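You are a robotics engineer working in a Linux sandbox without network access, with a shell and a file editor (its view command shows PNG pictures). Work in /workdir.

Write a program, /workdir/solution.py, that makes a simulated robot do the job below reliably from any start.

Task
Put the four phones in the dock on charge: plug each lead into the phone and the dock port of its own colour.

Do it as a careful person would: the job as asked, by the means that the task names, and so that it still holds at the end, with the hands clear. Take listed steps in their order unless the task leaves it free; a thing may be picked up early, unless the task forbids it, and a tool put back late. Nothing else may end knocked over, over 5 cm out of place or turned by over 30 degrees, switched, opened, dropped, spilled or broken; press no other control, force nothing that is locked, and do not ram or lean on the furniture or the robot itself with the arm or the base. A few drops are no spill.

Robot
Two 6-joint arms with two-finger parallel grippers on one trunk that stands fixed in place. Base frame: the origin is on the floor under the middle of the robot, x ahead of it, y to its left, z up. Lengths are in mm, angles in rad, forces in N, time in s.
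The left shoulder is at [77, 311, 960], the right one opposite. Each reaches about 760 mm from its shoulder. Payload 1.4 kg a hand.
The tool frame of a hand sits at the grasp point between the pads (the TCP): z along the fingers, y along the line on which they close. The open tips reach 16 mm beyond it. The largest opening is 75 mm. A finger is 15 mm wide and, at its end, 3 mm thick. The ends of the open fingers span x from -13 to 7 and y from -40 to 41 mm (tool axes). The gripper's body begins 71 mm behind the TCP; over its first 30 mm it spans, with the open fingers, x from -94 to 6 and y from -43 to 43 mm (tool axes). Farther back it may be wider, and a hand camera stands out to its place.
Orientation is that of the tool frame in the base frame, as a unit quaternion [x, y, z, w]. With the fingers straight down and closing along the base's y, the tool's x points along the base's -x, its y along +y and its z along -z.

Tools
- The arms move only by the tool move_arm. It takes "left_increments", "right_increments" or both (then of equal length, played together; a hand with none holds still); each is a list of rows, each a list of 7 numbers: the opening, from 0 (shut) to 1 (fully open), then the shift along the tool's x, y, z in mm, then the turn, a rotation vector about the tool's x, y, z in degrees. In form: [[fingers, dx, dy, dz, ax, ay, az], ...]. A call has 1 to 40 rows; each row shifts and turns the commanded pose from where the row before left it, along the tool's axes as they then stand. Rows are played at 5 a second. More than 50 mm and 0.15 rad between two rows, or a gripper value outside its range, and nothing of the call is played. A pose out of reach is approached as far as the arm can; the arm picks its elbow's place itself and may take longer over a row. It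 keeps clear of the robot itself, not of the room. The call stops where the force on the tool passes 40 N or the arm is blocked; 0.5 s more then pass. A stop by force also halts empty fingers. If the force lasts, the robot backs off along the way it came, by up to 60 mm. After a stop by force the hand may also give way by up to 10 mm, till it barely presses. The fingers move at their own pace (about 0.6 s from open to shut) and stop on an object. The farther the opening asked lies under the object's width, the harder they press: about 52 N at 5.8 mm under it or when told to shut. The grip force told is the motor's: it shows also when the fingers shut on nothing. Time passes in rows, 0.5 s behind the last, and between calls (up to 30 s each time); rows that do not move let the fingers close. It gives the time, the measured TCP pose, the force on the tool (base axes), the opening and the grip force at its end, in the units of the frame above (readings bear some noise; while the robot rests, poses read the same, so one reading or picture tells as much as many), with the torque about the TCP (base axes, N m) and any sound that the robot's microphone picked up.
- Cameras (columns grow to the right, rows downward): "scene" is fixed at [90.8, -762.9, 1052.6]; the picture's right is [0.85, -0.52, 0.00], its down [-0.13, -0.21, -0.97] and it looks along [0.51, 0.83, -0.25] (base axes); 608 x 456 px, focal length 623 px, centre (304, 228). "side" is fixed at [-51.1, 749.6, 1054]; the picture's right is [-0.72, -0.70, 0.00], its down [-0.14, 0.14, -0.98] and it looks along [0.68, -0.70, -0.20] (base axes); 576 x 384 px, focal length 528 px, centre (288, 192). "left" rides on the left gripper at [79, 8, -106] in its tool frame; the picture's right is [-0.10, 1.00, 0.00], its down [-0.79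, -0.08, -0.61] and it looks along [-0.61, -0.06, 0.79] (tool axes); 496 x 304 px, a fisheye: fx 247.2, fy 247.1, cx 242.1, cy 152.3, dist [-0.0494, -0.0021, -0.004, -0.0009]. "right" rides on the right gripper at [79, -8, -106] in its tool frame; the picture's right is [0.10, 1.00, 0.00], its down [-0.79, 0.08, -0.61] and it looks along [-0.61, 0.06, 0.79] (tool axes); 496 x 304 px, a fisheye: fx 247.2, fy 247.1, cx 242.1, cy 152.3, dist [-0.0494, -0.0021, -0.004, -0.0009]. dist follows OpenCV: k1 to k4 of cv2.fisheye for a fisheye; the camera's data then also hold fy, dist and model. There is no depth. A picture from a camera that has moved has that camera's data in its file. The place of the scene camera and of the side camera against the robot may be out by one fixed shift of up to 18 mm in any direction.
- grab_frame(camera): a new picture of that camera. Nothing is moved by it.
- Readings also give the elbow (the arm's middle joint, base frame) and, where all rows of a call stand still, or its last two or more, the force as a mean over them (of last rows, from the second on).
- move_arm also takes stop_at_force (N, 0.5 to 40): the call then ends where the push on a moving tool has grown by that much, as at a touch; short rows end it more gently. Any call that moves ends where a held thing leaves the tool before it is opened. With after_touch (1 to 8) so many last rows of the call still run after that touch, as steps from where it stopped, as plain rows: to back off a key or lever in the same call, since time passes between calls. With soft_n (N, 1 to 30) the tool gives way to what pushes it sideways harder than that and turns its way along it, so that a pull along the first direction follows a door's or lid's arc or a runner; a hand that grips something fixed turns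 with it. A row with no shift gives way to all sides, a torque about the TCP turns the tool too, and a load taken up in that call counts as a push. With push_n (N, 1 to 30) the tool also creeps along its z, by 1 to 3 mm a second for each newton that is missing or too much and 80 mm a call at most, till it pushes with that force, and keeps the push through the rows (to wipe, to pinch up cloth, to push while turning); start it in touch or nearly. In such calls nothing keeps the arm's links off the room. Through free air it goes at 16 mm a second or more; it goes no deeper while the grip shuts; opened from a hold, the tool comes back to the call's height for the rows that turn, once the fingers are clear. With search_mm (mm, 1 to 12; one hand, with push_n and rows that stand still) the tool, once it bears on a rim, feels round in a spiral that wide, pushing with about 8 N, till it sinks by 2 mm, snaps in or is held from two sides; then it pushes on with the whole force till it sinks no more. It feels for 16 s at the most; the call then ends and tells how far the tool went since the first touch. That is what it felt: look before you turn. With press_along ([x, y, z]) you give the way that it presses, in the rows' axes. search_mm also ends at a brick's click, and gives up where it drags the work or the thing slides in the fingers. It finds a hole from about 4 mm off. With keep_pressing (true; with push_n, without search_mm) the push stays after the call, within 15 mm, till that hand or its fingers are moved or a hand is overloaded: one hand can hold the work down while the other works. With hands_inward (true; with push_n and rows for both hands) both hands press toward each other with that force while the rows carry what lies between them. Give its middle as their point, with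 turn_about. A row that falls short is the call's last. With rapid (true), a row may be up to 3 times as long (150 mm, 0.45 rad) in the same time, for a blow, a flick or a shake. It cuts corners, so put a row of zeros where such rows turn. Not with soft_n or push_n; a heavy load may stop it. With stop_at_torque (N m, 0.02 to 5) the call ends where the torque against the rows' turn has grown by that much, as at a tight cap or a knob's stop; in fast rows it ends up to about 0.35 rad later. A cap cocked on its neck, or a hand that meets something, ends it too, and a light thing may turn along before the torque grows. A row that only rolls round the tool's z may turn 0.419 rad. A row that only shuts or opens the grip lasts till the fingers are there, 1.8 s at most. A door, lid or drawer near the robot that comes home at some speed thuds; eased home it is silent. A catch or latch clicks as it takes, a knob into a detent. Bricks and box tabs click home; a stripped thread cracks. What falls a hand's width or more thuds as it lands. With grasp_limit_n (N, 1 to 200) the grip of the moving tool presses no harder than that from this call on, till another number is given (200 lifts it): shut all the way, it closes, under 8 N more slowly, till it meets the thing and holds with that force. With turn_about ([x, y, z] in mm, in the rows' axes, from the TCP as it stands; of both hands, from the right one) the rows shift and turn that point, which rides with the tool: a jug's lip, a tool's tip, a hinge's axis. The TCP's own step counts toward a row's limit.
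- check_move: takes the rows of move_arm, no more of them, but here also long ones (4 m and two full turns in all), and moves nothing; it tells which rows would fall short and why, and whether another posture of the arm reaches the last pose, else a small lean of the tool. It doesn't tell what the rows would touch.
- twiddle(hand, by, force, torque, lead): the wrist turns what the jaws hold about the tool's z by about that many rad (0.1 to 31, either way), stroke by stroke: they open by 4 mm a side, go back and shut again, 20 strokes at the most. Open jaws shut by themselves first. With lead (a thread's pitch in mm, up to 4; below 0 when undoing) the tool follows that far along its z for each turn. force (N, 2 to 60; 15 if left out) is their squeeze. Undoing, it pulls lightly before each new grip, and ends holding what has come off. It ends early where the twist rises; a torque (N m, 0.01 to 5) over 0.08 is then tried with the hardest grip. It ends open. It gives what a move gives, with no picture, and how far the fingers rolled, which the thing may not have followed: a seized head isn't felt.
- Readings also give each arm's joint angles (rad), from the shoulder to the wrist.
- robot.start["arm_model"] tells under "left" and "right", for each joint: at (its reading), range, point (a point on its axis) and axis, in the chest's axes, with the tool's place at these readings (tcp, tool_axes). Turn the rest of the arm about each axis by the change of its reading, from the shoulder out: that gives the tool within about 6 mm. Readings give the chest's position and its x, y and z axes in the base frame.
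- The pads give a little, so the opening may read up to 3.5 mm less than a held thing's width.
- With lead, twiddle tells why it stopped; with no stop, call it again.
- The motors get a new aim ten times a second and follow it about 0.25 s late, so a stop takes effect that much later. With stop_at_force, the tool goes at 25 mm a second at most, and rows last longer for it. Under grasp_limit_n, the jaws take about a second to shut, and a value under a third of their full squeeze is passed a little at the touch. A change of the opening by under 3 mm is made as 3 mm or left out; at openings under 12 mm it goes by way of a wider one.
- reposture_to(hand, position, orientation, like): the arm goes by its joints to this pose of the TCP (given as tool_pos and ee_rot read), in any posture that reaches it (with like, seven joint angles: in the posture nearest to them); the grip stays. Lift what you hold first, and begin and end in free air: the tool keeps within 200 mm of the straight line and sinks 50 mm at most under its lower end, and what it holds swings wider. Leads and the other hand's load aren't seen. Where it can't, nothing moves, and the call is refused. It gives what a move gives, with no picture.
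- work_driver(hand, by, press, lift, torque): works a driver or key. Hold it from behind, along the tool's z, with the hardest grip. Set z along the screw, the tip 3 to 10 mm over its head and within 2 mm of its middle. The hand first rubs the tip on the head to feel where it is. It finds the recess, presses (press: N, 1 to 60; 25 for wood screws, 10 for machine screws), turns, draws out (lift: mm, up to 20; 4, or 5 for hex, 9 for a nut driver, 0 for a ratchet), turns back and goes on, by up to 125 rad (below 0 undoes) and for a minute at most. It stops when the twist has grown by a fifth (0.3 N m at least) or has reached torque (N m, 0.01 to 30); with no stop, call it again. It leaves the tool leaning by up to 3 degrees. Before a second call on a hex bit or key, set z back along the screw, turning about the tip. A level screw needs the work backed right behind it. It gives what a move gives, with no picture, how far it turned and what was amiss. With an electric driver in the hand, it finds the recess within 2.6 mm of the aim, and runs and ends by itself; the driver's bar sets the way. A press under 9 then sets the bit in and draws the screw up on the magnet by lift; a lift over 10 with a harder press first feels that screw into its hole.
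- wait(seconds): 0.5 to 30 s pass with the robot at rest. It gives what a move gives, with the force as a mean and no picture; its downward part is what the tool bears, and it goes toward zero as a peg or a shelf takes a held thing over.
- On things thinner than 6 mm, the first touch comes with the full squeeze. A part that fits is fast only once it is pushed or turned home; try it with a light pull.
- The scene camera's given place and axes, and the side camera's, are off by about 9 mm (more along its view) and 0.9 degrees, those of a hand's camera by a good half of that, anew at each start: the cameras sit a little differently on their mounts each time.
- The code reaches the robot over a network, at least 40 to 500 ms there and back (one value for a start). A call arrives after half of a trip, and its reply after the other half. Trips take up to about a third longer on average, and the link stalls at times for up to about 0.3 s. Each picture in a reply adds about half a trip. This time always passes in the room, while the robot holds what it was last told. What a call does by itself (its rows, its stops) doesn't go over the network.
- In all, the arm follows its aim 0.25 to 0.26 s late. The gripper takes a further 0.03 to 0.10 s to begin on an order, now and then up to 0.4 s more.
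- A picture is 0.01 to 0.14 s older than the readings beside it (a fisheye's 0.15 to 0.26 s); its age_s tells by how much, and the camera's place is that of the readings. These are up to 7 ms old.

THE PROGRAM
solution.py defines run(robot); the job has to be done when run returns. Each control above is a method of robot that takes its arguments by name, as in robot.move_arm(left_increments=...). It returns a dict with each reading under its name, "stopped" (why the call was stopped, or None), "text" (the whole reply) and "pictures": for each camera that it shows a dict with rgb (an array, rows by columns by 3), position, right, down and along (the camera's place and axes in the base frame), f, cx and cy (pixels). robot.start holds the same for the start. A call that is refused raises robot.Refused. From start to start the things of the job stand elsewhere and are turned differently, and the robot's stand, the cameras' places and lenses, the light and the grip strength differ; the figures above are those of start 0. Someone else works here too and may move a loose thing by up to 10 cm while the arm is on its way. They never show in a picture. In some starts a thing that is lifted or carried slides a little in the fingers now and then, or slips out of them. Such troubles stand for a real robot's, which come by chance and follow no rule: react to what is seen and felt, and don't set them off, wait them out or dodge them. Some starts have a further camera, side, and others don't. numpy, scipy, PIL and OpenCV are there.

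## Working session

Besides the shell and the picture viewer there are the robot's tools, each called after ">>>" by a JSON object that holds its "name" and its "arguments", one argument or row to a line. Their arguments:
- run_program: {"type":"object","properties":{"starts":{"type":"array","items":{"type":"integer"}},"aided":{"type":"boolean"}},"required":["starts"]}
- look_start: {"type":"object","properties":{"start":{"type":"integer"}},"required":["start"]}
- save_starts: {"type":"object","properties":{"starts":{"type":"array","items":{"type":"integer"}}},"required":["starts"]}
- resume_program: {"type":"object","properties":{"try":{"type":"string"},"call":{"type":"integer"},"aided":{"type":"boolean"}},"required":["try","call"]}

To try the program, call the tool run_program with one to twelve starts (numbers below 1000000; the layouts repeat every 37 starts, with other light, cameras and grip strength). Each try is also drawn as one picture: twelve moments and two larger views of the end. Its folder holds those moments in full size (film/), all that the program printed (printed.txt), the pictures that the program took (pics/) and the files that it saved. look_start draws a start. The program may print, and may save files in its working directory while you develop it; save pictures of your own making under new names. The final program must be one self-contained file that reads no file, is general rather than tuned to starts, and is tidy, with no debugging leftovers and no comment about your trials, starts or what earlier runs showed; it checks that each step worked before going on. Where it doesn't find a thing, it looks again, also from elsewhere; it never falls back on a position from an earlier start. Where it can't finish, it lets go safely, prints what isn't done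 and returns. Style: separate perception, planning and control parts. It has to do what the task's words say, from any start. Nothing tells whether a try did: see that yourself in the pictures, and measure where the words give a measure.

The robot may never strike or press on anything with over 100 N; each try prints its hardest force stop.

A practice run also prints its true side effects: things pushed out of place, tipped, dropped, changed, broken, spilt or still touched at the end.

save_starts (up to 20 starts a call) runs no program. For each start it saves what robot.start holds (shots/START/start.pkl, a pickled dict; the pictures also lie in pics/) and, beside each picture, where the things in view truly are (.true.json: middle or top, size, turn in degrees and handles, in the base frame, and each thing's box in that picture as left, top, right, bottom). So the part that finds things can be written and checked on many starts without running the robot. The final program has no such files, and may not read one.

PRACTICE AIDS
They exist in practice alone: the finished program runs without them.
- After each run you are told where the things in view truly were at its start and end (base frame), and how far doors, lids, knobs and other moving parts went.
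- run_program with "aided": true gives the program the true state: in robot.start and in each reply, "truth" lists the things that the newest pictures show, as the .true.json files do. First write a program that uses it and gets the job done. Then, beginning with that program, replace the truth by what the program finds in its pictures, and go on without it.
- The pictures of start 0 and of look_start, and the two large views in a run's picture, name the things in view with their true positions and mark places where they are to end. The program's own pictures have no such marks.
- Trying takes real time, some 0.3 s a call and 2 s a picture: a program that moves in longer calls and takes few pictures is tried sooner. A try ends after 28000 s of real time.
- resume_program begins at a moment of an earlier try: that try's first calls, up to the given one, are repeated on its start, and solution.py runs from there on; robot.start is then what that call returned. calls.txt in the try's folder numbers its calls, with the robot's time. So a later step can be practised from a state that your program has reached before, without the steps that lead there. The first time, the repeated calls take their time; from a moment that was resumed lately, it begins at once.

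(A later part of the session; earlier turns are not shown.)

```bash
cd /workdir; cat src/a_head.py src/f_job.py
```

```text
"""Put the four phones in the dock on charge.

Each lead goes with its wide plug into the dock port of its colour and with its slim plug
into the phone of its colour. All fine work is guided by the hand cameras.

Lengths are in mm, forces in N and turns in degrees (joint angles in rad). Unless said
otherwise, poses are in the dock frame: its origin lies on the bench under the middle of the
dock's front, x points into the dock, y to the left and z up.
"""
import contextlib
import copy
import functools
import itertools
import re
from collections import namedtuple

import cv2
import numpy as np
from scipy.ndimage import gaussian_filter1d, maximum_filter
from scipy.optimize import least_squares
from scipy.spatial.transform import Rotation

# ======================================================================================
# Shapes of the things and of the hand
# ======================================================================================

# The body of a plug and the length of its metal tip.
PlugShape = namedtuple("PlugShape", "name length width height tip")
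WIDE = PlugShape("wide", 26.0, 16.0, 9.0, 9.0)
SLIM = PlugShape("slim", 23.0, 13.0, 8.0, 7.0)
PLUG_ROUNDING = 1.0

COLOURS = ("yellow", "purple", "green", "orange")
BENCH_HEIGHT = 720.0
DOCK_DEPTH, DOCK_HALF_WIDTH, DOCK_TOP = 144.0, 185.0, 58.0
# Lowest and highest corners of the dock's body and of the phones on it.
DOCK_BOXES = [((0, -DOCK_HALF_WIDTH, 0), (DOCK_DEPTH, DOCK_HALF_WIDTH, 44)), ((0, -170, 0), (DOCK_DEPTH, 170, DOCK_TOP))]
RAILS_Y, RAIL_TOP = (164.0, 82.0, 0.0, -82.0, -164.0), 54.0
DOCK_PORTS_Y, DOCK_PORT_Z = (164.0, 82.0, -82.0, -164.0), 22.0
PHONE_PORTS_Y, PHONE_PORT_Z = (123.0, 41.0, -41.0, -123.0), 51.0

FULL_OPENING = 75.0
# The corner of the fingertips on the camera's side, in the tool frame. A "hand pose" has its
# origin there and the tool's axes.
TIP_CORNER = np.array([7.0, 0.0, 16.0])
# Sections of a finger in the hand frame: z, x of its far edge, thickness.
FINGER_SECTIONS = np.array([[0, -11, 3], [-16, -23, 6], [-36, -42, 17], [-56, -67, 29], [-74, -101, 38]], float)

X_AXIS, Y_AXIS, Z_AXIS = np.eye(3)


class Trouble(Exception):
    """A step did not work out."""


# ======================================================================================
# Geometry
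# ======================================================================================

def frame(rotation=None, origin=(0.0, 0.0, 0.0)):
    pose = np.eye(4)
    if rotation is not None:
        pose[:3, :3] = rotation
    pose[:3, 3] = origin
    return pose


def invert(pose):
    return frame(pose[:3, :3].T, -pose[:3, :3].T @ pose[:3, 3])


def carry(pose, points):
    return np.asarray(points, float) @ pose[:3, :3].T + pose[:3, 3]


def twist(vector):
    """The pose of a shift and a rotation vector."""
    return frame(cv2.Rodrigues(np.radians(np.asarray(vector[3:], float)))[0], vector[:3])


def untwist(pose):
    return np.r_[pose[:3, 3], Rotation.from_matrix(pose[:3, :3]).as_rotvec(degrees=True)]


def level(x, y, z, yaw=0.0):
    return twist([x, y, z, 0, 0, yaw])


def shifted(pose, by):
    return frame(pose[:3, :3], pose[:3, 3] + by)


def apart(pose, other):
    return float(np.linalg.norm(pose[:3, 3] - other[:3, 3]))


def heading(pose):
    """The yaw of a plug or of a hand, read from its y axis."""
    return float(np.degrees(np.arctan2(-pose[0, 1], pose[1, 1])))


def bearing(start, end):
    """The yaw of the way from one point to another."""
    return float(np.degrees(np.arctan2(end[1] - start[1], end[0] - start[0])))


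def at_height(pose, height):
    return shifted(pose, (0, 0, height - pose[2, 3]))


def flat(pose, height=0.0):
    """A level pose with the place and the heading of this one."""
    return level(*pose[:2, 3], height, heading(pose))


def hand_at(site, tilt, roll=0.0):
    """Fingers down at a level site, leaning back by tilt so that the camera looks along its x."""
    return site @ twist([0, 0, 0, roll, 0, 0]) @ twist([0, 0, 0, 0, 180 - tilt, 0])


def hand_pose(point, yaw, tilt):
    return hand_at(level(*point, yaw), tilt)


def unit(vectors):
    return vectors / (np.linalg.norm(vectors, axis=-1, keepdims=True) + 1e-9)


def rotation_of(columns):
    u, _, vt = np.linalg.svd(np.array(columns, float).T)
    return u @ vt


def in_sight(points, eye, boxes):
    """Which points can be seen from eye past the boxes."""
    seen = np.ones(points.shape[:-1], bool)
    for low, high in boxes:
        near, far = ((np.asarray(corner) + margin - eye) / (points - eye + 1e-9) for corner, margin in ((low, -2), (high, 2)))
        seen &= np.minimum(near, far).max(axis=-1) > np.minimum(1, np.maximum(near, far).min(axis=-1))
    return seen


def port_pose(slot, shape):
    """The pose of a plug that is home in its port."""
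    if shape is WIDE:
        return level(0, DOCK_PORTS_Y[slot], DOCK_PORT_Z)
    return level(0, PHONE_PORTS_Y[slot], PHONE_PORT_Z)


# ======================================================================================
# The job
# ======================================================================================

# The inner leads go first, so that no plug is carried past the plugs of another lead.
SLOT_ORDER = (1, 0, 2, 3)
ROUNDS, TRIES_A_ROUND = 3, 10
# How far a dock that stands too near the robot may be pushed back.
DOCK_LEEWAY = 25.0
# How far a plug may seem to stand out; more is allowed once it has been pressed home, as phones have some play.
HOME_TOLERANCE, LATCHED_TOLERANCE = 1.5, 3.2


class Job:
    """Each arm plugs in the leads on its side while the other holds the dock."""

    def __init__(self, robot):
        self.dock = Dock()
        self.left, self.right = Arm(robot, "left", self.dock), Arm(robot, "right", self.dock)
        self.left.partner, self.right.partner = self.right, self.left
        self.takers, self.plugged = {}, set()
        self.tried, self.combs = [], 0

    def own_arm(self, slot):
        return self.left if DOCK_PORTS_Y[slot] > 0 else self.right

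    def loose(self, slot):
        return [shape for shape in (WIDE, SLIM) if (slot, shape) not in self.plugged]

    def find_dock(self):
        for arm in (self.left, self.right):
            locate_dock(arm)
            park(arm)

    def make_room(self):
        home = self.left.calibration.dock
        for _ in range(2):
            distance = min(plan_room([self.own_arm(slot) for slot in range(4)]), DOCK_LEEWAY - apart(home, self.left.calibration.dock))
            if distance < 8:
                return
            with self.attempt():
                push_dock_back(self.left, distance)
                self.find_dock()

    def get_ready(self):
        """Find the dock and give each port to the arm on its side, unless only the other one reaches it."""
        self.right.fly_near(hand_pose((330, -400, 230), 0, 10))
        self.find_dock()
        self.make_room()
        for slot, shape in itertools.product(range(4), (WIDE, SLIM)):
            own = self.own_arm(slot)
            self.takers[slot, shape] = next((arm for arm in (own, own.partner) if serves(arm, shape, port_pose(slot, shape))), own)

    def look_for_lead(self, arm, slot, sightings, near=None):
        """Look ahead, or at a plug near the hand, and bring the sightings of a lead's lying plugs up to date.

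        Returns the likeliest of them by shape.
        """
        picture = arm.look()
        middle, radius = (near.pose[:3, 3], 110) if near else (arm.camera[:3, 3] + 140 * X_AXIS, 260)
        bench = BenchMap(picture, arm.camera, self.dock.boxes(), middle, radius)
        seen = find_plugs(picture, arm.camera, bench, self.dock.paints[slot], self.loose(slot))
        sightings[:] = merge_sightings(sightings, seen, bench)
        return {plug.shape: plug for plug in best_reading(sightings, lambda plug: plug.quality - 0.37 + 60 / plug.distance)}

    def grips(self, arm, slot, known, fussy):
        """The ways to go on with a lead's lying plugs, the best first; None for those that don't work.

        The plug next to the dock should go ahead: the other then trails without making a loop.
        A plug that is the other arm's to take is only brought within its reach.
        """
        plugs, movable = sorted(known.values(), key=lambda plug: abs(plug.pose[1, 3])), []
        for plug, uncrowded in itertools.product(plugs, (True, False) if fussy else (False,)):
            taker, port = self.takers[slot, plug.shape], port_pose(slot, plug.shape)
            if taker is arm:
                yield plan_grip(arm, plug, port, uncrowded)
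                if not arm.can_reach(*route(arm.hand, port_approach(plug.shape, port, GRIP_TILTS[plug.shape][-1], 4))):
                    continue
            elif is_easy(taker, plug.shape, flat(plug.pose, plug.shape.height / 2)):
                return
            movable.append((arm, taker, plug, [other for other in plugs if other is not plug], uncrowded))
            yield plan_shift(*movable[-1])
            yield plan_draw(*movable[-1], PULL)
        yield from (plan_draw(*move, HOOK) for move in movable)

    def is_worth_trying(self, grip):
        return grip is not None and sum(old.kind == grip.kind and coincide(old.plug, grip.plug) for old in self.tried) < 2

    def approach_lead(self, arm, slot, fussy):
        """Find a lead's loose plugs and hover over the best grip. Returns it, or None."""
        sightings, poses = [], survey_poses(DOCK_PORTS_Y[slot], len(self.loose(slot)) == 1)
        park(arm.partner)
        for pose in poses:
            arm.fly_near(pose)
            known = self.look_for_lead(arm, slot, sightings)
            for _ in range(5):
                if len(known) < len(self.loose(slot)) and pose is not poses[-1]:
                    break
                grip = next(filter(self.is_worth_trying, self.grips(arm, slot, known, fussy)), None)
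                if grip is None:
                    return None
                arm.fly(shifted(grip.hand, HOVER_HEIGHT * Z_AXIS), grip.opening)
                if grip.kind in (PLUG_IN, SHIFT):
                    known = self.look_for_lead(arm, slot, sightings, grip.plug)
                    grip = follow_plug(arm, grip, known.get(grip.plug.shape))
                if grip:
                    return grip
        return None

    def let_go_in_port(self, slot, shape):
        arm = self.takers[slot, shape]
        self.dock.occupied.add((slot, shape))
        arm.set_opening(shape.width + 8)
        park(arm.partner)
        arm.move(shifted(arm.hand, HOVER_HEIGHT * Z_AXIS), speed=60)

    def plug_in(self, slot, shape, held):
        arm, port, snaps = self.takers[slot, shape], port_pose(slot, shape), self.dock.snaps
        try:
            arm.move(*plan_carry(arm, shape, held, port))
            check_hold(arm, shape)
            hold_dock(arm.partner, port[1, 3])
            insert(arm, shape, self.dock.paints[slot], held, port)
        except Trouble:
            if arm.width > 2:
                put_down(arm, plan_rest(arm, shape, held, port))
            raise
        if self.dock.snaps > snaps:
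            self.dock.latched.add((slot, shape))
        self.let_go_in_port(slot, shape)

    def push_home(self, slot, shape, out):
        """Push a plug home that stands out of its port by this much."""
        arm, port = self.takers[slot, shape], port_pose(slot, shape)
        hold_dock(arm.partner, port[1, 3])
        try:
            push_in(arm, shape, grasp_in_port(arm, shape, shifted(port, -out * X_AXIS)), port, STRAIGHT_PUSHES)
            self.dock.latched.add((slot, shape))
        finally:
            self.let_go_in_port(slot, shape)

    def stand_out(self, slot, shape):
        """Look how far a plug stands out of its port: 0 if it is home, None if it is not seen in the port."""
        arm, port = self.takers[slot, shape], port_pose(slot, shape)
        tolerance, views = (LATCHED_TOLERANCE, 1) if (slot, shape) in self.dock.latched else (HOME_TOLERANCE, 2)
        outs, sighted = [], False
        park(arm.partner)
        for pose in port_views(arm.sign, port[1, 3]):
            arm.fly_near(pose)
            with contextlib.suppress(Trouble):
                picture, sighted = sight_dock(arm), True
                out = find_seated_plug(picture, invert(arm.sighting.pose), shape, self.dock.paints[slot], port)
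                outs += [] if out is None else [out]
            if sum(out < tolerance for out in outs) >= views:
                return 0
        if not sighted:
            raise Trouble("the dock is not where it was")
        return max(np.median(outs), tolerance) if outs else None

    def verify(self, slot, shape):
        """See whether a plug is home, and push it home if it stands out."""
        out = self.stand_out(slot, shape)
        self.plugged.discard((slot, shape))
        if out:
            self.push_home(slot, shape, out)
            out = self.stand_out(slot, shape)
        if out is None:
            self.dock.occupied.discard((slot, shape))
        elif out == 0:
            self.plugged.add((slot, shape))

    def verify_all(self):
        self.dock.popped = False
        for slot, shape in sorted(self.plugged):
            with self.attempt():
                self.verify(slot, shape)

    def recover(self):
        """Bring both hands clear, and find the dock anew if it has moved."""
        for arm in (self.left, self.right):
            park(arm)
        self.left.fly_near(hand_pose((-30, 100, 150), 0, 5))
        dock = self.left.calibration.dock
        self.left.look(2.0)
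        sighted = self.left.sighting is not None
        park(self.left)
        if not sighted or apart(dock, self.left.calibration.dock) > 5:
            self.find_dock()

    @contextlib.contextmanager
    def attempt(self):
        """Tell of a step that goes wrong, and get ready to go on."""
        try:
            yield
        except Trouble as trouble:
            print(f"Setback: {trouble}.")
            self.recover()

    def use(self, arm, slot, grip):
        """Do what a grip was planned for, from just above it."""
        self.tried.append(grip)
        if grip.kind == PLUG_IN:
            self.plug_in(slot, grip.plug.shape, pick_up(arm, grip))
            self.verify(slot, grip.plug.shape)
        elif grip.kind == HOOK:
            rake(arm, [grip.hand, *grip.way[1:-1]])
        else:
            (pick_up if grip.kind == SHIFT else pinch_cord)(arm, grip)
            put_down(arm, grip.way)

    def comb_out(self, slot):
        """Bring out the loose end of a lead whose other end is plugged in. Returns whether there was a way to."""
        arm = self.own_arm(slot)
        way = next((plan_comb(arm, slot, shape) for shape in (WIDE, SLIM) if (slot, shape) in self.plugged), None)
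        if way is None or self.combs >= 2:
            return False
        self.combs += 1
        park(arm.partner)
        arm.fly(shifted(way[0], HOVER_HEIGHT * Z_AXIS), 0)
        rake(arm, way)
        return True

    def advance(self, slot, fussy):
        """Plug in one end of a lead, or move it so that this can be done. Returns whether there was a way to."""
        for shape in self.loose(slot):
            if (slot, shape) in self.dock.occupied:
                self.verify(slot, shape)
                return True
        for arm in dict.fromkeys([self.own_arm(slot)] + [self.takers[slot, shape] for shape in self.loose(slot)]):
            grip = self.approach_lead(arm, slot, fussy)
            if grip:
                self.use(arm, slot, grip)
                return True
        return self.comb_out(slot)

    def connect(self, slot):
        """Plug in both ends of a lead, as far as that can be done now."""
        self.tried, self.combs, tries = [], 0, 0
        for _ in range(TRIES_A_ROUND):
            if self.dock.popped:
                self.verify_all()
            loose = len(self.loose(slot))
            with self.attempt():
                if not loose or not self.advance(slot, tries < 2):
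                    return
            tries = tries + 1 if len(self.loose(slot)) == loose else 0

    def work(self):
        self.get_ready()
        for _ in range(ROUNDS):
            for slot in SLOT_ORDER:
                self.connect(slot)
            self.verify_all()
            if len(self.plugged) == 8:
                return

    def finish(self):
        """Take the hands clear and tell what is left undone."""
        for arm in (self.left, self.right):
            with contextlib.suppress(Trouble):
                park(arm)
        for slot in range(4):
            lead = f"the {COLOURS[self.dock.paints[slot]]} lead" if self.dock.paints else f"lead {slot + 1}"
            for shape in self.loose(slot):
                print(f"Not done: the {shape.name} plug of {lead} is not in its port.")


def run(robot):
    job = Job(robot)
    try:
        job.work()
    except (Trouble, robot.Refused) as trouble:
        print(f"Giving up: {trouble}.")
    job.finish()
```

```bash
cd /workdir; cat src/c_model.py src/d_planning.py
```

```text
# ======================================================================================
# Models of an arm and of the dock
# ======================================================================================

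class Chain:
    """An arm's kinematics as its motors read them: joint angles to hand pose in the base frame."""

    JOINTS = [0, 1, 3, 4, 5, 6]
    STIFFNESS = np.array([280.0, 300.0, 300.0, 15.0, 11.0, 10.0]) * 1000  # N mm / rad

    def __init__(self, start, side):
        model = start["arm_model"][side]
        chest = np.array(start["chest position"])
        self.rest = np.array(model["at"])[self.JOINTS]
        self.limits = np.array(model["range"])[self.JOINTS]
        self.points = np.array(model["point"])[self.JOINTS] + chest
        self.axes = unit(np.array(model["axis"])[self.JOINTS])
        self.hand = frame(rotation_of(model["tool_axes"]), model["tcp"] + chest) @ frame(origin=TIP_CORNER)

    def forward(self, angles):
        """The hand pose and its Jacobian."""
        pose, points, axes = np.eye(4), [], []
        for point, axis, angle in zip(self.points, self.axes, angles - self.rest):
            points.append(carry(pose, point))
            axes.append(pose[:3, :3] @ axis)
            turn = cv2.Rodrigues(axis * angle)[0]
            pose = pose @ frame(turn, point - turn @ point)
        pose = pose @ self.hand
        return pose, np.c_[np.cross(axes, pose[:3, 3] - points), axes].T

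    def inverse(self, target, angles, offsets=0.0):
        """The joint angles for a hand pose, found from angles near them, and by how much they miss it."""
        lever = np.repeat([1.0, 200.0], 3)
        for _ in range(30):
            pose, jacobian = self.forward(angles + offsets)
            turn = cv2.Rodrigues(target[:3, :3] @ pose[:3, :3].T)[0].ravel()
            miss = np.r_[target[:3, 3] - pose[:3, 3], turn] * lever
            if np.linalg.norm(miss) < 0.003:
                break
            jacobian *= lever[:, None]
            step = np.linalg.solve(jacobian.T @ jacobian + 4 * np.eye(6), jacobian.T @ miss)
            angles = np.clip(angles + step * min(1.0, 0.4 / np.abs(step).max()), *self.limits.T)
        return angles, np.linalg.norm(miss)


class Calibration:
    """Where the hand truly is against the dock, given the joint readings: a Kalman filter.

    Its state is the dock's place and yaw in the base frame, the offsets of the joints, the
    offset of the hand, and a passing offset of the hand that fades as the arm moves on.
    """

    DOCK, JOINTS, HAND, PASSING = slice(0, 4), slice(4, 10), slice(10, 16), slice(16, 22)
    PASSING_SPREAD = np.repeat([1.5, 0.6], 3)

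    def __init__(self, chain, dock):
        self.chain = chain
        self.state = np.r_[dock[:3, 3], heading(dock), np.zeros(18)]
        spread = np.r_[30, 30, 10, 8, 1.5, 1.5, 1.5, 4, 4, 4, 3, 3, 3, 1, 1, 1, self.PASSING_SPREAD]
        self.covariance = np.diag(spread ** 2.0)

    @property
    def dock(self):
        return level(*self.state[self.DOCK])

    def hand(self, angles, state=None):
        state = self.state if state is None else state
        arm = self.chain.forward(angles + np.radians(state[self.JOINTS]))[0]
        return invert(level(*state[self.DOCK])) @ arm @ twist(state[self.HAND] + state[self.PASSING])

    def angles(self, hand, near):
        """The readings at which the hand has this pose, and by how much they miss it."""
        target = self.dock @ hand @ invert(twist(self.state[self.HAND] + self.state[self.PASSING]))
        return self.chain.inverse(target, near, np.radians(self.state[self.JOINTS]))

    def slopes(self, angles):
        back = invert(self.hand(angles))
        return np.stack([untwist(back @ self.hand(angles, self.state + 0.01 * step)) / 0.01
                         for step in np.eye(len(self.state))], axis=1)

    def doubt(self, angles):
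        """The covariance of the hand's pose, in its own axes."""
        slopes = self.slopes(angles)
        return slopes @ self.covariance @ slopes.T

    def travel(self, distance):
        fading = np.ones(len(self.state))
        fading[self.PASSING] = np.exp(-distance / 200)
        self.state *= fading
        self.covariance *= np.outer(fading, fading)
        self.covariance[self.PASSING, self.PASSING] += np.diag((1 - fading[self.PASSING] ** 2) * self.PASSING_SPREAD ** 2)

    def loosen(self, play):
        """Allow for the hand to have given way by about this much, unseen by the motors."""
        self.covariance[self.PASSING, self.PASSING] += np.diag(np.repeat([play, play / 3], 3) ** 2)

    def loosen_dock(self, play):
        """Allow for the dock to have slid by about this much."""
        self.covariance[self.DOCK, self.DOCK] += np.diag([play, play, 0, play / 3]) ** 2

    def absorb(self, angles, hand, information):
        """Take in a measured pose of the hand, with the information in it (in the hand's axes)."""
        before = self.state.copy()
        for _ in range(2):
            slopes = self.slopes(angles)
            surprise = untwist(invert(self.hand(angles)) @ hand) + slopes @ (self.state - before)
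            shared = self.covariance @ slopes.T
            gain = shared @ np.linalg.solve(np.eye(6) + information @ slopes @ shared, information)
            self.state = before + gain @ surprise
        self.covariance -= gain @ shared.T
        self.covariance = (self.covariance + self.covariance.T) / 2


class Dock:
    """What both arms know of the dock: its slots' colours, the ports that may hold a plug, and
    those whose plug has been pressed home."""

    def __init__(self):
        self.paints = None
        self.occupied, self.latched = set(), set()
        self.snaps, self.popped = 0, False

    def hear(self, reply):
        """A plug snaps when it goes home and pops when it is pulled out."""
        words = re.findall("[a-z]+", reply["text"])
        self.snaps += "snap" in words
        if "pop" in words:
            self.latched.clear()
            self.popped = True

    def plug_boxes(self, cord=10, but=None):
        """The room that the plugged plugs take, with so much of their cords."""
        boxes = []
        for slot, shape in self.occupied - {but}:
            port, half = port_pose(slot, shape)[:3, 3], np.array([0, shape.width, shape.height]) / 2
            boxes.append((port - half - (shape.length + cord) * X_AXIS, port + half))
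        return boxes

    def boxes(self):
        return DOCK_BOXES + self.plug_boxes()


# ======================================================================================
# Planning
# ======================================================================================

TRAVEL_HEIGHT = 105.0
HOVER_HEIGHT = 28.0
SHOVE_HEIGHT, SLIDE_HEIGHT = 3.0, 12.0
DRAG_HEIGHTS = (22.0, 42.0, 72.0)
CORD_WIDTH, CORD_OPENING = 4.0, 16.0
# The fingers must lean back far enough to clear the dock's front when the plug is home.
GRIP_TILTS = {WIDE: (30, 26, 23), SLIM: (30, 24, 18, 12)}
# Other leans fit into tighter places, but serve only to shift the plug.
SHIFT_TILTS, SHIFT_ROLLS = (18, 30, 6, -8, 40), (0, 9, -9, 17, -17)
# Plugs are not laid farther out than this, to keep them from the bench's edge.
FRONT_LIMIT = -58.0

# A way to go on with a lying plug: take it to plug it in, or move it by its body, by a pinch on its
# cord or by a hook in the cord's bend. It holds the hand's pose on the bench, its opening and, for a move, the poses after that.
PLUG_IN, SHIFT, PULL, HOOK = "plug in", "shift", "pull", "hook"
Grip = namedtuple("Grip", "kind plug hand opening way", defaults=(None,))


def route(start, end):
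    """Hand poses that lead up, across and down from one pose to another."""
    if np.linalg.norm(start[:2, 3] - end[:2, 3]) < 30:
        return [end]
    return [at_height(pose, TRAVEL_HEIGHT) for pose in (start, end) if pose[2, 3] < TRAVEL_HEIGHT - 5] + [end]


@functools.lru_cache(maxsize=None)
def hand_hull(opening):
    """Points on the outside of the fingers and of the camera, in the hand frame."""
    points = [(72, 0, -122) + 26 * unit(np.array(way, float)) for way in itertools.product((-1, 0, 1), repeat=3)]
    for depth in np.arange(0, 75, 3.0):
        far, thick = (np.interp(depth, -FINGER_SECTIONS[:, 0], FINGER_SECTIONS[:, k]) for k in (1, 2))
        points += [(share * far, side * (opening / 2 + out * thick), -depth) for side in (1, -1)
                   for share, out in ((0, 0), (0, 0.5), (0, 1), (0.25, 1), (0.5, 1), (0.75, 0.5), (1, 0), (0.5, 0))]
    return np.array(points)


def plug_hull(shape, pose):
    """Points on the outside of a plug."""
    body = itertools.product((-shape.length, 0), (shape.width / 2, -shape.width / 2), (shape.height / 2, -shape.height / 2))
    tip = itertools.product((shape.tip,), (shape.width / 3, -shape.width / 3), (2, -2))
    return carry(pose, [*body, *tip])


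def loaded_hull(shape, held, opening):
    """Points on the outside of the hand and of the plug in it."""
    return np.vstack([hand_hull(opening), plug_hull(shape, held)])


def sweep(hands, points):
    """Where points of the hand get to on a way through these poses."""
    moves = [(start, untwist(invert(start) @ end)) for start, end in zip(hands, hands[1:])]
    return np.vstack([carry(start @ twist(share * move), points) for start, move in moves for share in np.linspace(0, 1, 20)])


def clearance(points, boxes):
    """The least distance of points from boxes and from the room under them."""
    gaps = [np.maximum(0, np.maximum(np.r_[low[:2], -np.inf] - points, points - high)) for low, high in boxes]
    return min((np.linalg.norm(gap, axis=-1).min() for gap in gaps), default=np.inf)


def is_crowded(bench, paint, site, width, opening):
    """Whether other cord lies where the fingers come down and close on a thing of this width."""
    zone = np.array([[x, side * y, 0] for x in range(-3, 13, 2) for y in np.arange(width / 2, opening / 2 + 4) for side in (1, -1)])
    shown = bench.at(carry(site, zone))
    shown[np.abs(zone[:, 1]) < width / 2 + 5, paint] = 0
    return (shown * (shown > 0.2)).sum(axis=1).mean() > 0.03


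def grip_site(pose, shape):
    """Where the fingertips' corner takes a plug: low, just ahead of its rear."""
    return flat(pose @ level(4 - shape.length, 0, 0), pose[2, 3] - shape.height / 2)


def holding(shape, tilt):
    """The pose of a plug in a hand that took it as planned."""
    return invert(hand_at(grip_site(np.eye(4), shape), tilt))


def before_port(port, shape, gap):
    """The pose of a plug whose tip is this far from its port."""
    return shifted(port, (-shape.tip - gap, 0, 0))


def port_approach(shape, port, tilt, gap):
    """The pose of a hand that holds a plug as planned, this far before its port."""
    return before_port(port, shape, gap) @ invert(holding(shape, tilt))


def serves(arm, shape, port):
    """Whether an arm reaches far enough to push a plug home."""
    return arm.spans(shifted(port @ invert(holding(shape, GRIP_TILTS[shape][0])), 5 * X_AXIS))


def plan_room(arms):
    """How far the dock has to go back for the hands to fit between it and the robot; arms are given by slot."""
    fitting = {}
    for distance in (0, 10, 20, 30):
        hands = [(arm, port_approach(WIDE, port_pose(slot, WIDE), GRIP_TILTS[WIDE][0], gap - distance))
                 for slot, arm in enumerate(arms) for gap in (5, 16)]
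        fitting[distance] = sum(arm.can_reach(*route(arm.hand, hand)) for arm, hand in hands)
        if fitting[distance] == len(hands):
            break
    return max(fitting, key=fitting.get)


def plan_grip(arm, plug, port, fussy):
    """A grip on a lying plug that serves to plug it into its port, or None."""
    site = flat(grip_site(plug.pose, plug.shape))
    openings = [opening for opening in (plug.shape.width + 14, plug.shape.width + 9)
                if not (fussy and is_crowded(plug.bench, plug.paint, site, plug.shape.width, opening))]
    for gap, tilt in itertools.product((10, 4), GRIP_TILTS[plug.shape]):
        hand = hand_at(site, tilt)
        fitting = [opening for opening in openings if clearance(carry(hand, hand_hull(opening)), arm.dock.boxes()) > 2.5]
        if fitting and arm.spans(port @ invert(holding(plug.shape, tilt))) \
                and arm.can_reach(*route(arm.hand, hand), *route(hand, port_approach(plug.shape, port, tilt, gap))):
            return Grip(PLUG_IN, plug, hand, fitting[0])
    return None


def follow_plug(arm, grip, plug):
    """The same grip on its plug as that is seen now; None if the plug is far from where the grip was planned."""
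    if plug is None or apart(plug.pose, grip.plug.pose) > 10 or abs(heading(invert(plug.pose) @ grip.plug.pose)) > 15:
        return None
    hand = flat(plug.pose) @ invert(flat(grip.plug.pose)) @ grip.hand
    if clearance(carry(hand, hand_hull(grip.opening)), arm.dock.boxes()) < 1 or not arm.can_reach(hand):
        return None
    return grip._replace(plug=plug, hand=hand)


def tight_hands(arm, plug, sites, width, opening, fussy):
    """A few hand poses on the bench, at these sites, that keep clear of the dock; the roomy and plain ones first."""
    hull, options = hand_hull(opening), []
    for index, site in enumerate(sites):
        if fussy and is_crowded(plug.bench, plug.paint, site, width, opening):
            continue
        for tilt, roll in itertools.product(SHIFT_TILTS, SHIFT_ROLLS):
            hand = hand_at(site, tilt, roll)
            hand = shifted(hand, -carry(hand, hull)[:, 2].min() * Z_AXIS)
            room = clearance(carry(hand, hull), arm.dock.boxes())
            if room > 2.5:
                options.append((index / len(sites) + abs(roll) / 9 + (tilt > 30) - min(room, 6.5) / 2, hand))
    hands = (hand for _, hand in sorted(options, key=lambda option: option[0]) if arm.spans(shifted(hand, 10 * X_AXIS)))
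    return itertools.islice((hand for hand in itertools.islice(hands, 25) if arm.can_reach(*route(arm.hand, hand))), 3)


def retaking(shape, spot):
    return spot @ invert(holding(shape, GRIP_TILTS[shape][1]))


def is_easy(arm, shape, spot):
    """Whether a plug that lies here can be taken for plugging in with room and reach to spare."""
    hand = retaking(shape, spot)
    return spot[0, 3] > FRONT_LIMIT and clearance(carry(hand, hand_hull(shape.width + 9)), arm.dock.boxes()) > 8 \
        and arm.spans(shifted(hand, 25 * X_AXIS))


def low_way(arm, hand, end, hull, heights):
    """Hand poses that lead past the dock to an end pose, at the first of these heights that serves; or None."""
    boxes = arm.dock.boxes()
    margin = min(2, clearance(carry(hand, hull), boxes) - 0.5)
    step = end[:3, 3] - hand[:3, 3]
    for height, turns in itertools.product(heights, ([], [shifted(hand, min(0, step[0]) * X_AXIS)], [shifted(hand, step * Y_AXIS)])):
        way = [at_height(pose, end[2, 3] + height) for pose in (hand, *turns, end)] + [end]
        if clearance(sweep([hand] + way, hull), boxes) > margin:
            return way if arm.can_reach(*way) else None
    return None


def way_to_spot(arm, taker, shape, hand, end, spot, hull, heights):
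    """A low way to an end pose; None unless the plug is then easy for the taker to take at its spot."""
    way = is_easy(taker, shape, spot) and low_way(arm, hand, end, hull, heights)
    return way if way and (taker is not arm or arm.can_reach(*way, shifted(retaking(shape, spot), -8 * X_AXIS))) else None


def free_steps(plug, others, fussy):
    """Shifts along the bench, the shortest first, that take a plug neither across nor onto its
    lead's other end and, if fussy, not onto other leads."""
    zone = carry(plug.pose, [[x, y, 0] for x in range(-30, 10, 3) for y in range(-18, 19, 3)])
    strands = np.array([carry(other.pose, -x * X_AXIS) for other in others for x in range(-10, 130, 5)]).reshape(-1, 1, 3)
    steps = [np.array([x, y, 0.0]) for x in range(-195, 31, 15) for y in range(-90, 91, 15) if np.hypot(x, y) > 20]
    for step in sorted(steps, key=np.linalg.norm):
        covered = np.vstack([zone + step, middle_of(plug) + np.outer(np.linspace(0, 1, 40), step)])
        if np.all(np.linalg.norm((strands - covered)[..., :2], axis=-1) > 4) \
                and not (fussy and np.delete(plug.bench.at(zone + step), plug.paint, axis=1).sum(axis=1).mean() > 0.02):
            yield step


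def plan_shift(arm, taker, plug, others, fussy):
    """A grip on a plug's body, from either end, and a way to a spot where it is easier to take; or None.

    A plug that lies too near the dock is shoved away from it so low that the fingers push its neighbours aside.
    """
    shape, opening = plug.shape, plug.shape.width + 9
    lying = flat(plug.pose, shape.height / 2)
    sites = [flat(lying @ level(x, 0, 0, turn)) for x, turn in ((4 - shape.length, 0), (-12, 0), (-4, 180), (12 - shape.length, 180))]
    shoves = [] if is_easy(arm, shape, lying) else [(x, y * np.sign(lying[1, 3]), 0) for x in (0, -20, -40) for y in range(10, 36, 5)]
    steps = [(step, SHOVE_HEIGHT) for step in shoves] + [(step, SLIDE_HEIGHT) for step in free_steps(plug, others, fussy)]
    for hand in tight_hands(arm, plug, sites, shape.width, opening, fussy):
        held = invert(hand) @ lying
        for limit, (step, height) in itertools.product((55, 25), steps):
            spot = level(*lying[:3, 3] + step, np.clip(heading(lying), -limit, limit))
            way = way_to_spot(arm, taker, shape, hand, spot @ invert(held), spot, loaded_hull(shape, held, opening), [height])
            if way:
                return Grip(SHIFT, plug, hand, opening, way)
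    return None


def plan_draw(arm, taker, plug, others, fussy, kind):
    """A pinch on a plug's cord or a hook in its bend, and a way that draws the plug to where it is easier to take; or None."""
    lying = flat(plug.pose, plug.shape.height / 2)
    cord = plug.bench.follow_cord(plug.paint, plug.pose, plug.shape)
    if kind == PULL:
        sites = [site for site in cord[2:18:2] if abs(heading(invert(lying) @ site)) < 40]
        width, opening, height, slack = CORD_WIDTH, CORD_OPENING, SLIDE_HEIGHT, 20
    else:
        sites, width, opening, height, slack = hook_sites(arm, lying, cord), 0, 0, 0, 35
    steps = [step for step in free_steps(plug, others, fussy) if unit(step) @ lying[:3, 0] < -0.65]
    for hand in tight_hands(arm, plug, sites, width, opening, fussy):
        for step in steps:
            end = shifted(hand, step + slack * unit(step))
            way = way_to_spot(arm, taker, plug.shape, hand, end, shifted(lying, step), hand_hull(opening), [height])
            if way:
                return Grip(kind, plug, hand, opening, way)
    return None


def hook_sites(arm, lying, cord):
    """Sites just inside the bend of the cord that leads from a lying plug; none if it does not turn back."""
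    points = carry(invert(lying), [site[:3, 3] for site in cord])
    bend = points[points[:, 0] < points[:, 0].min() + 6]
    if points[-1, 0] < bend[:, 0].max() + 10:
        return []
    inside = carry(lying, bend.mean(axis=0) + 14 * X_AXIS)
    return [level(*inside[:2], 0, yaw) for yaw in (heading(lying), bearing(arm.shoulder, inside))]


def plan_comb(arm, slot, shape):
    """Hand poses that run shut fingers along the cord of a plugged plug, so that the lead's
    other end comes out beside the dock; or None."""
    port_y = port_pose(slot, shape)[1, 3]
    side = np.sign(port_y)
    boxes = DOCK_BOXES + arm.dock.plug_boxes(cord=4) + arm.dock.plug_boxes(cord=45, but=(slot, shape))
    for x, tilt in itertools.product((-46, -52, -58, -64), (30, 23)):
        way = [hand_pose(point, 0, tilt) for point in
               ((x, port_y - side * 30, 0), (x, side * (DOCK_HALF_WIDTH + 35), 0), (20, port_y + side * 300, 0))]
        if clearance(sweep(way, hand_hull(0)), boxes) > 3 and arm.can_reach(*route(arm.hand, way[0]), *way[1:]):
            return way
    return None


def plan_rest(arm, shape, held, port):
    """Hand poses that lay the held plug down where it is easy to take again: aside of its port, so that
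    its cord lies slack, or else close by."""
    hand, hull, side = arm.hand, loaded_hull(shape, held, shape.width + 10), np.sign(port[1, 3])
    steps = sorted(itertools.product((0, -15, -30), side * np.arange(-45, 241, 15)), key=np.linalg.norm)
    spots = [shifted(at_height(hand @ held, shape.height / 2), (x, y, 0)) for x, y in steps]
    if hand[0, 3] < 20 and abs(hand[1, 3]) < DOCK_HALF_WIDTH + 60:
        spots[:0] = [level(x, port[1, 3] + side * y, shape.height / 2, side * np.sign(y) * yaw)
                     for y in (90, 120, 150, -90) for x in (-50, -38) for yaw in (55, 70)]
    ways = (way_to_spot(arm, arm, shape, hand, at_height(spot @ invert(held), 0), spot, hull,
                        (max(hand[2, 3], SLIDE_HEIGHT), DRAG_HEIGHTS[-1])) for spot in spots)
    return next(filter(None, ways), [at_height(hand, SLIDE_HEIGHT), at_height(hand, 0)])


def port_views(sign, port_y):
    """Hand poses from which the camera looks steeply down on a plugged plug."""
    return [hand_pose((x, port_y + sign * y, z), 0, tilt) for x, y, z, tilt in ((-10, 0, 115, -15), (-10, 30, 115, -5), (-20, -20, 130, -15))]


def survey_poses(port_y, tethered):
    """Hand poses from which to look for a lead, the likeliest first."""
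    sign = np.sign(port_y)
    front = [(-20, port_y + sign * 30, 140, -15), (-20, sign * 240, 140, -15), (-70, port_y - sign * 40, 170, -15)]
    side = [(35, sign * 280, 150, 0), (110, sign * 235, 150, 10), (110, sign * 340, 150, 10), (0, sign * 400, 170, -10),
            (190, sign * 190, 150, 20), (190, sign * 300, 170, 20), (110, sign * 440, 170, 10)]
    return [hand_pose((x, y, z), 0, tilt) for x, y, z, tilt in (front + side if tethered else side[:3] + front[:2] + side[3:])]


def drag_way(pose, goal, sign, height, yaw, swing):
    """Poses of a plug, low over the bench, from where it lay around the dock's corner to a goal.

    Swinging wide of the corner keeps the lead's other plug clear of it.
    """
    way = [at_height(pose, height)]
    lane = sign * (DOCK_HALF_WIDTH + 65)
    x, y = pose[:2, 3]
    if x > -5:
        way += [level(min(x, max(x - 30, DOCK_DEPTH + 40)), sign * max(sign * y, sign * lane), height, yaw),
                level(goal[0, 3] - swing, lane, height, yaw / 2), level(goal[0, 3] - swing, goal[1, 3], height)]
    return way + [at_height(goal, height), goal]


def plan_carry(arm, shape, held, port):
    """Hand poses that bring the held plug near its port, to where the plain front of the dock is
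    behind it as the camera sees it."""
    hull, plug, side = loaded_hull(shape, held, shape.width), arm.hand @ held, np.sign(port[1, 3])
    asides = [(0, side * y, 0) for y in (41, -41)] if shape is WIDE else [(0, 0, -18)]
    yaws, swings = (np.clip(heading(plug), -30, 30), 0), (30, 15, 0) if plug[0, 3] > -5 else (0,)
    for aside, height, gap, yaw, swing in itertools.product(asides + [(0, 0, 55)], DRAG_HEIGHTS, (14, 9, 5), yaws, swings):
        stop = shifted(before_port(port, shape, gap), aside)
        way = [pose @ invert(held) for pose in drag_way(plug, stop, side, height, yaw, swing)]
        onward = way + [before_port(port, shape, 5) @ invert(held)]
        if clearance(sweep(onward, hull), arm.dock.boxes()) > 2 and clearance(sweep(way, hull), arm.dock.plug_boxes(cord=45)) > 7 \
                and arm.can_reach(*onward):
            return way
    raise Trouble("there is no way to the port")


def can_plug_in(arm, shape, held, port):
    """Whether the hand can bring a plug home as it holds it."""
    way = [before_port(port, shape, 5) @ invert(held), port @ invert(held)]
    return clearance(carry(way[1], hand_hull(shape.width)), DOCK_BOXES) > 0 and arm.can_reach(*way)


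def hold_poses(arm, port_y):
    """Hand poses that press a rail of the dock down without being in the other hand's way."""
    poses = []
    for y in sorted((y for y in RAILS_Y if arm.sign * (y - port_y) > 120), key=lambda y: abs(abs(y - port_y) - 170)):
        yaw = bearing(arm.shoulder, (70, y))
        poses += [hand_pose((x, y, RAIL_TOP), turn, tilt) for x, turn, tilt in ((70, 0, 10), (70, yaw, 22), (50, yaw, 35))]
    return poses
```

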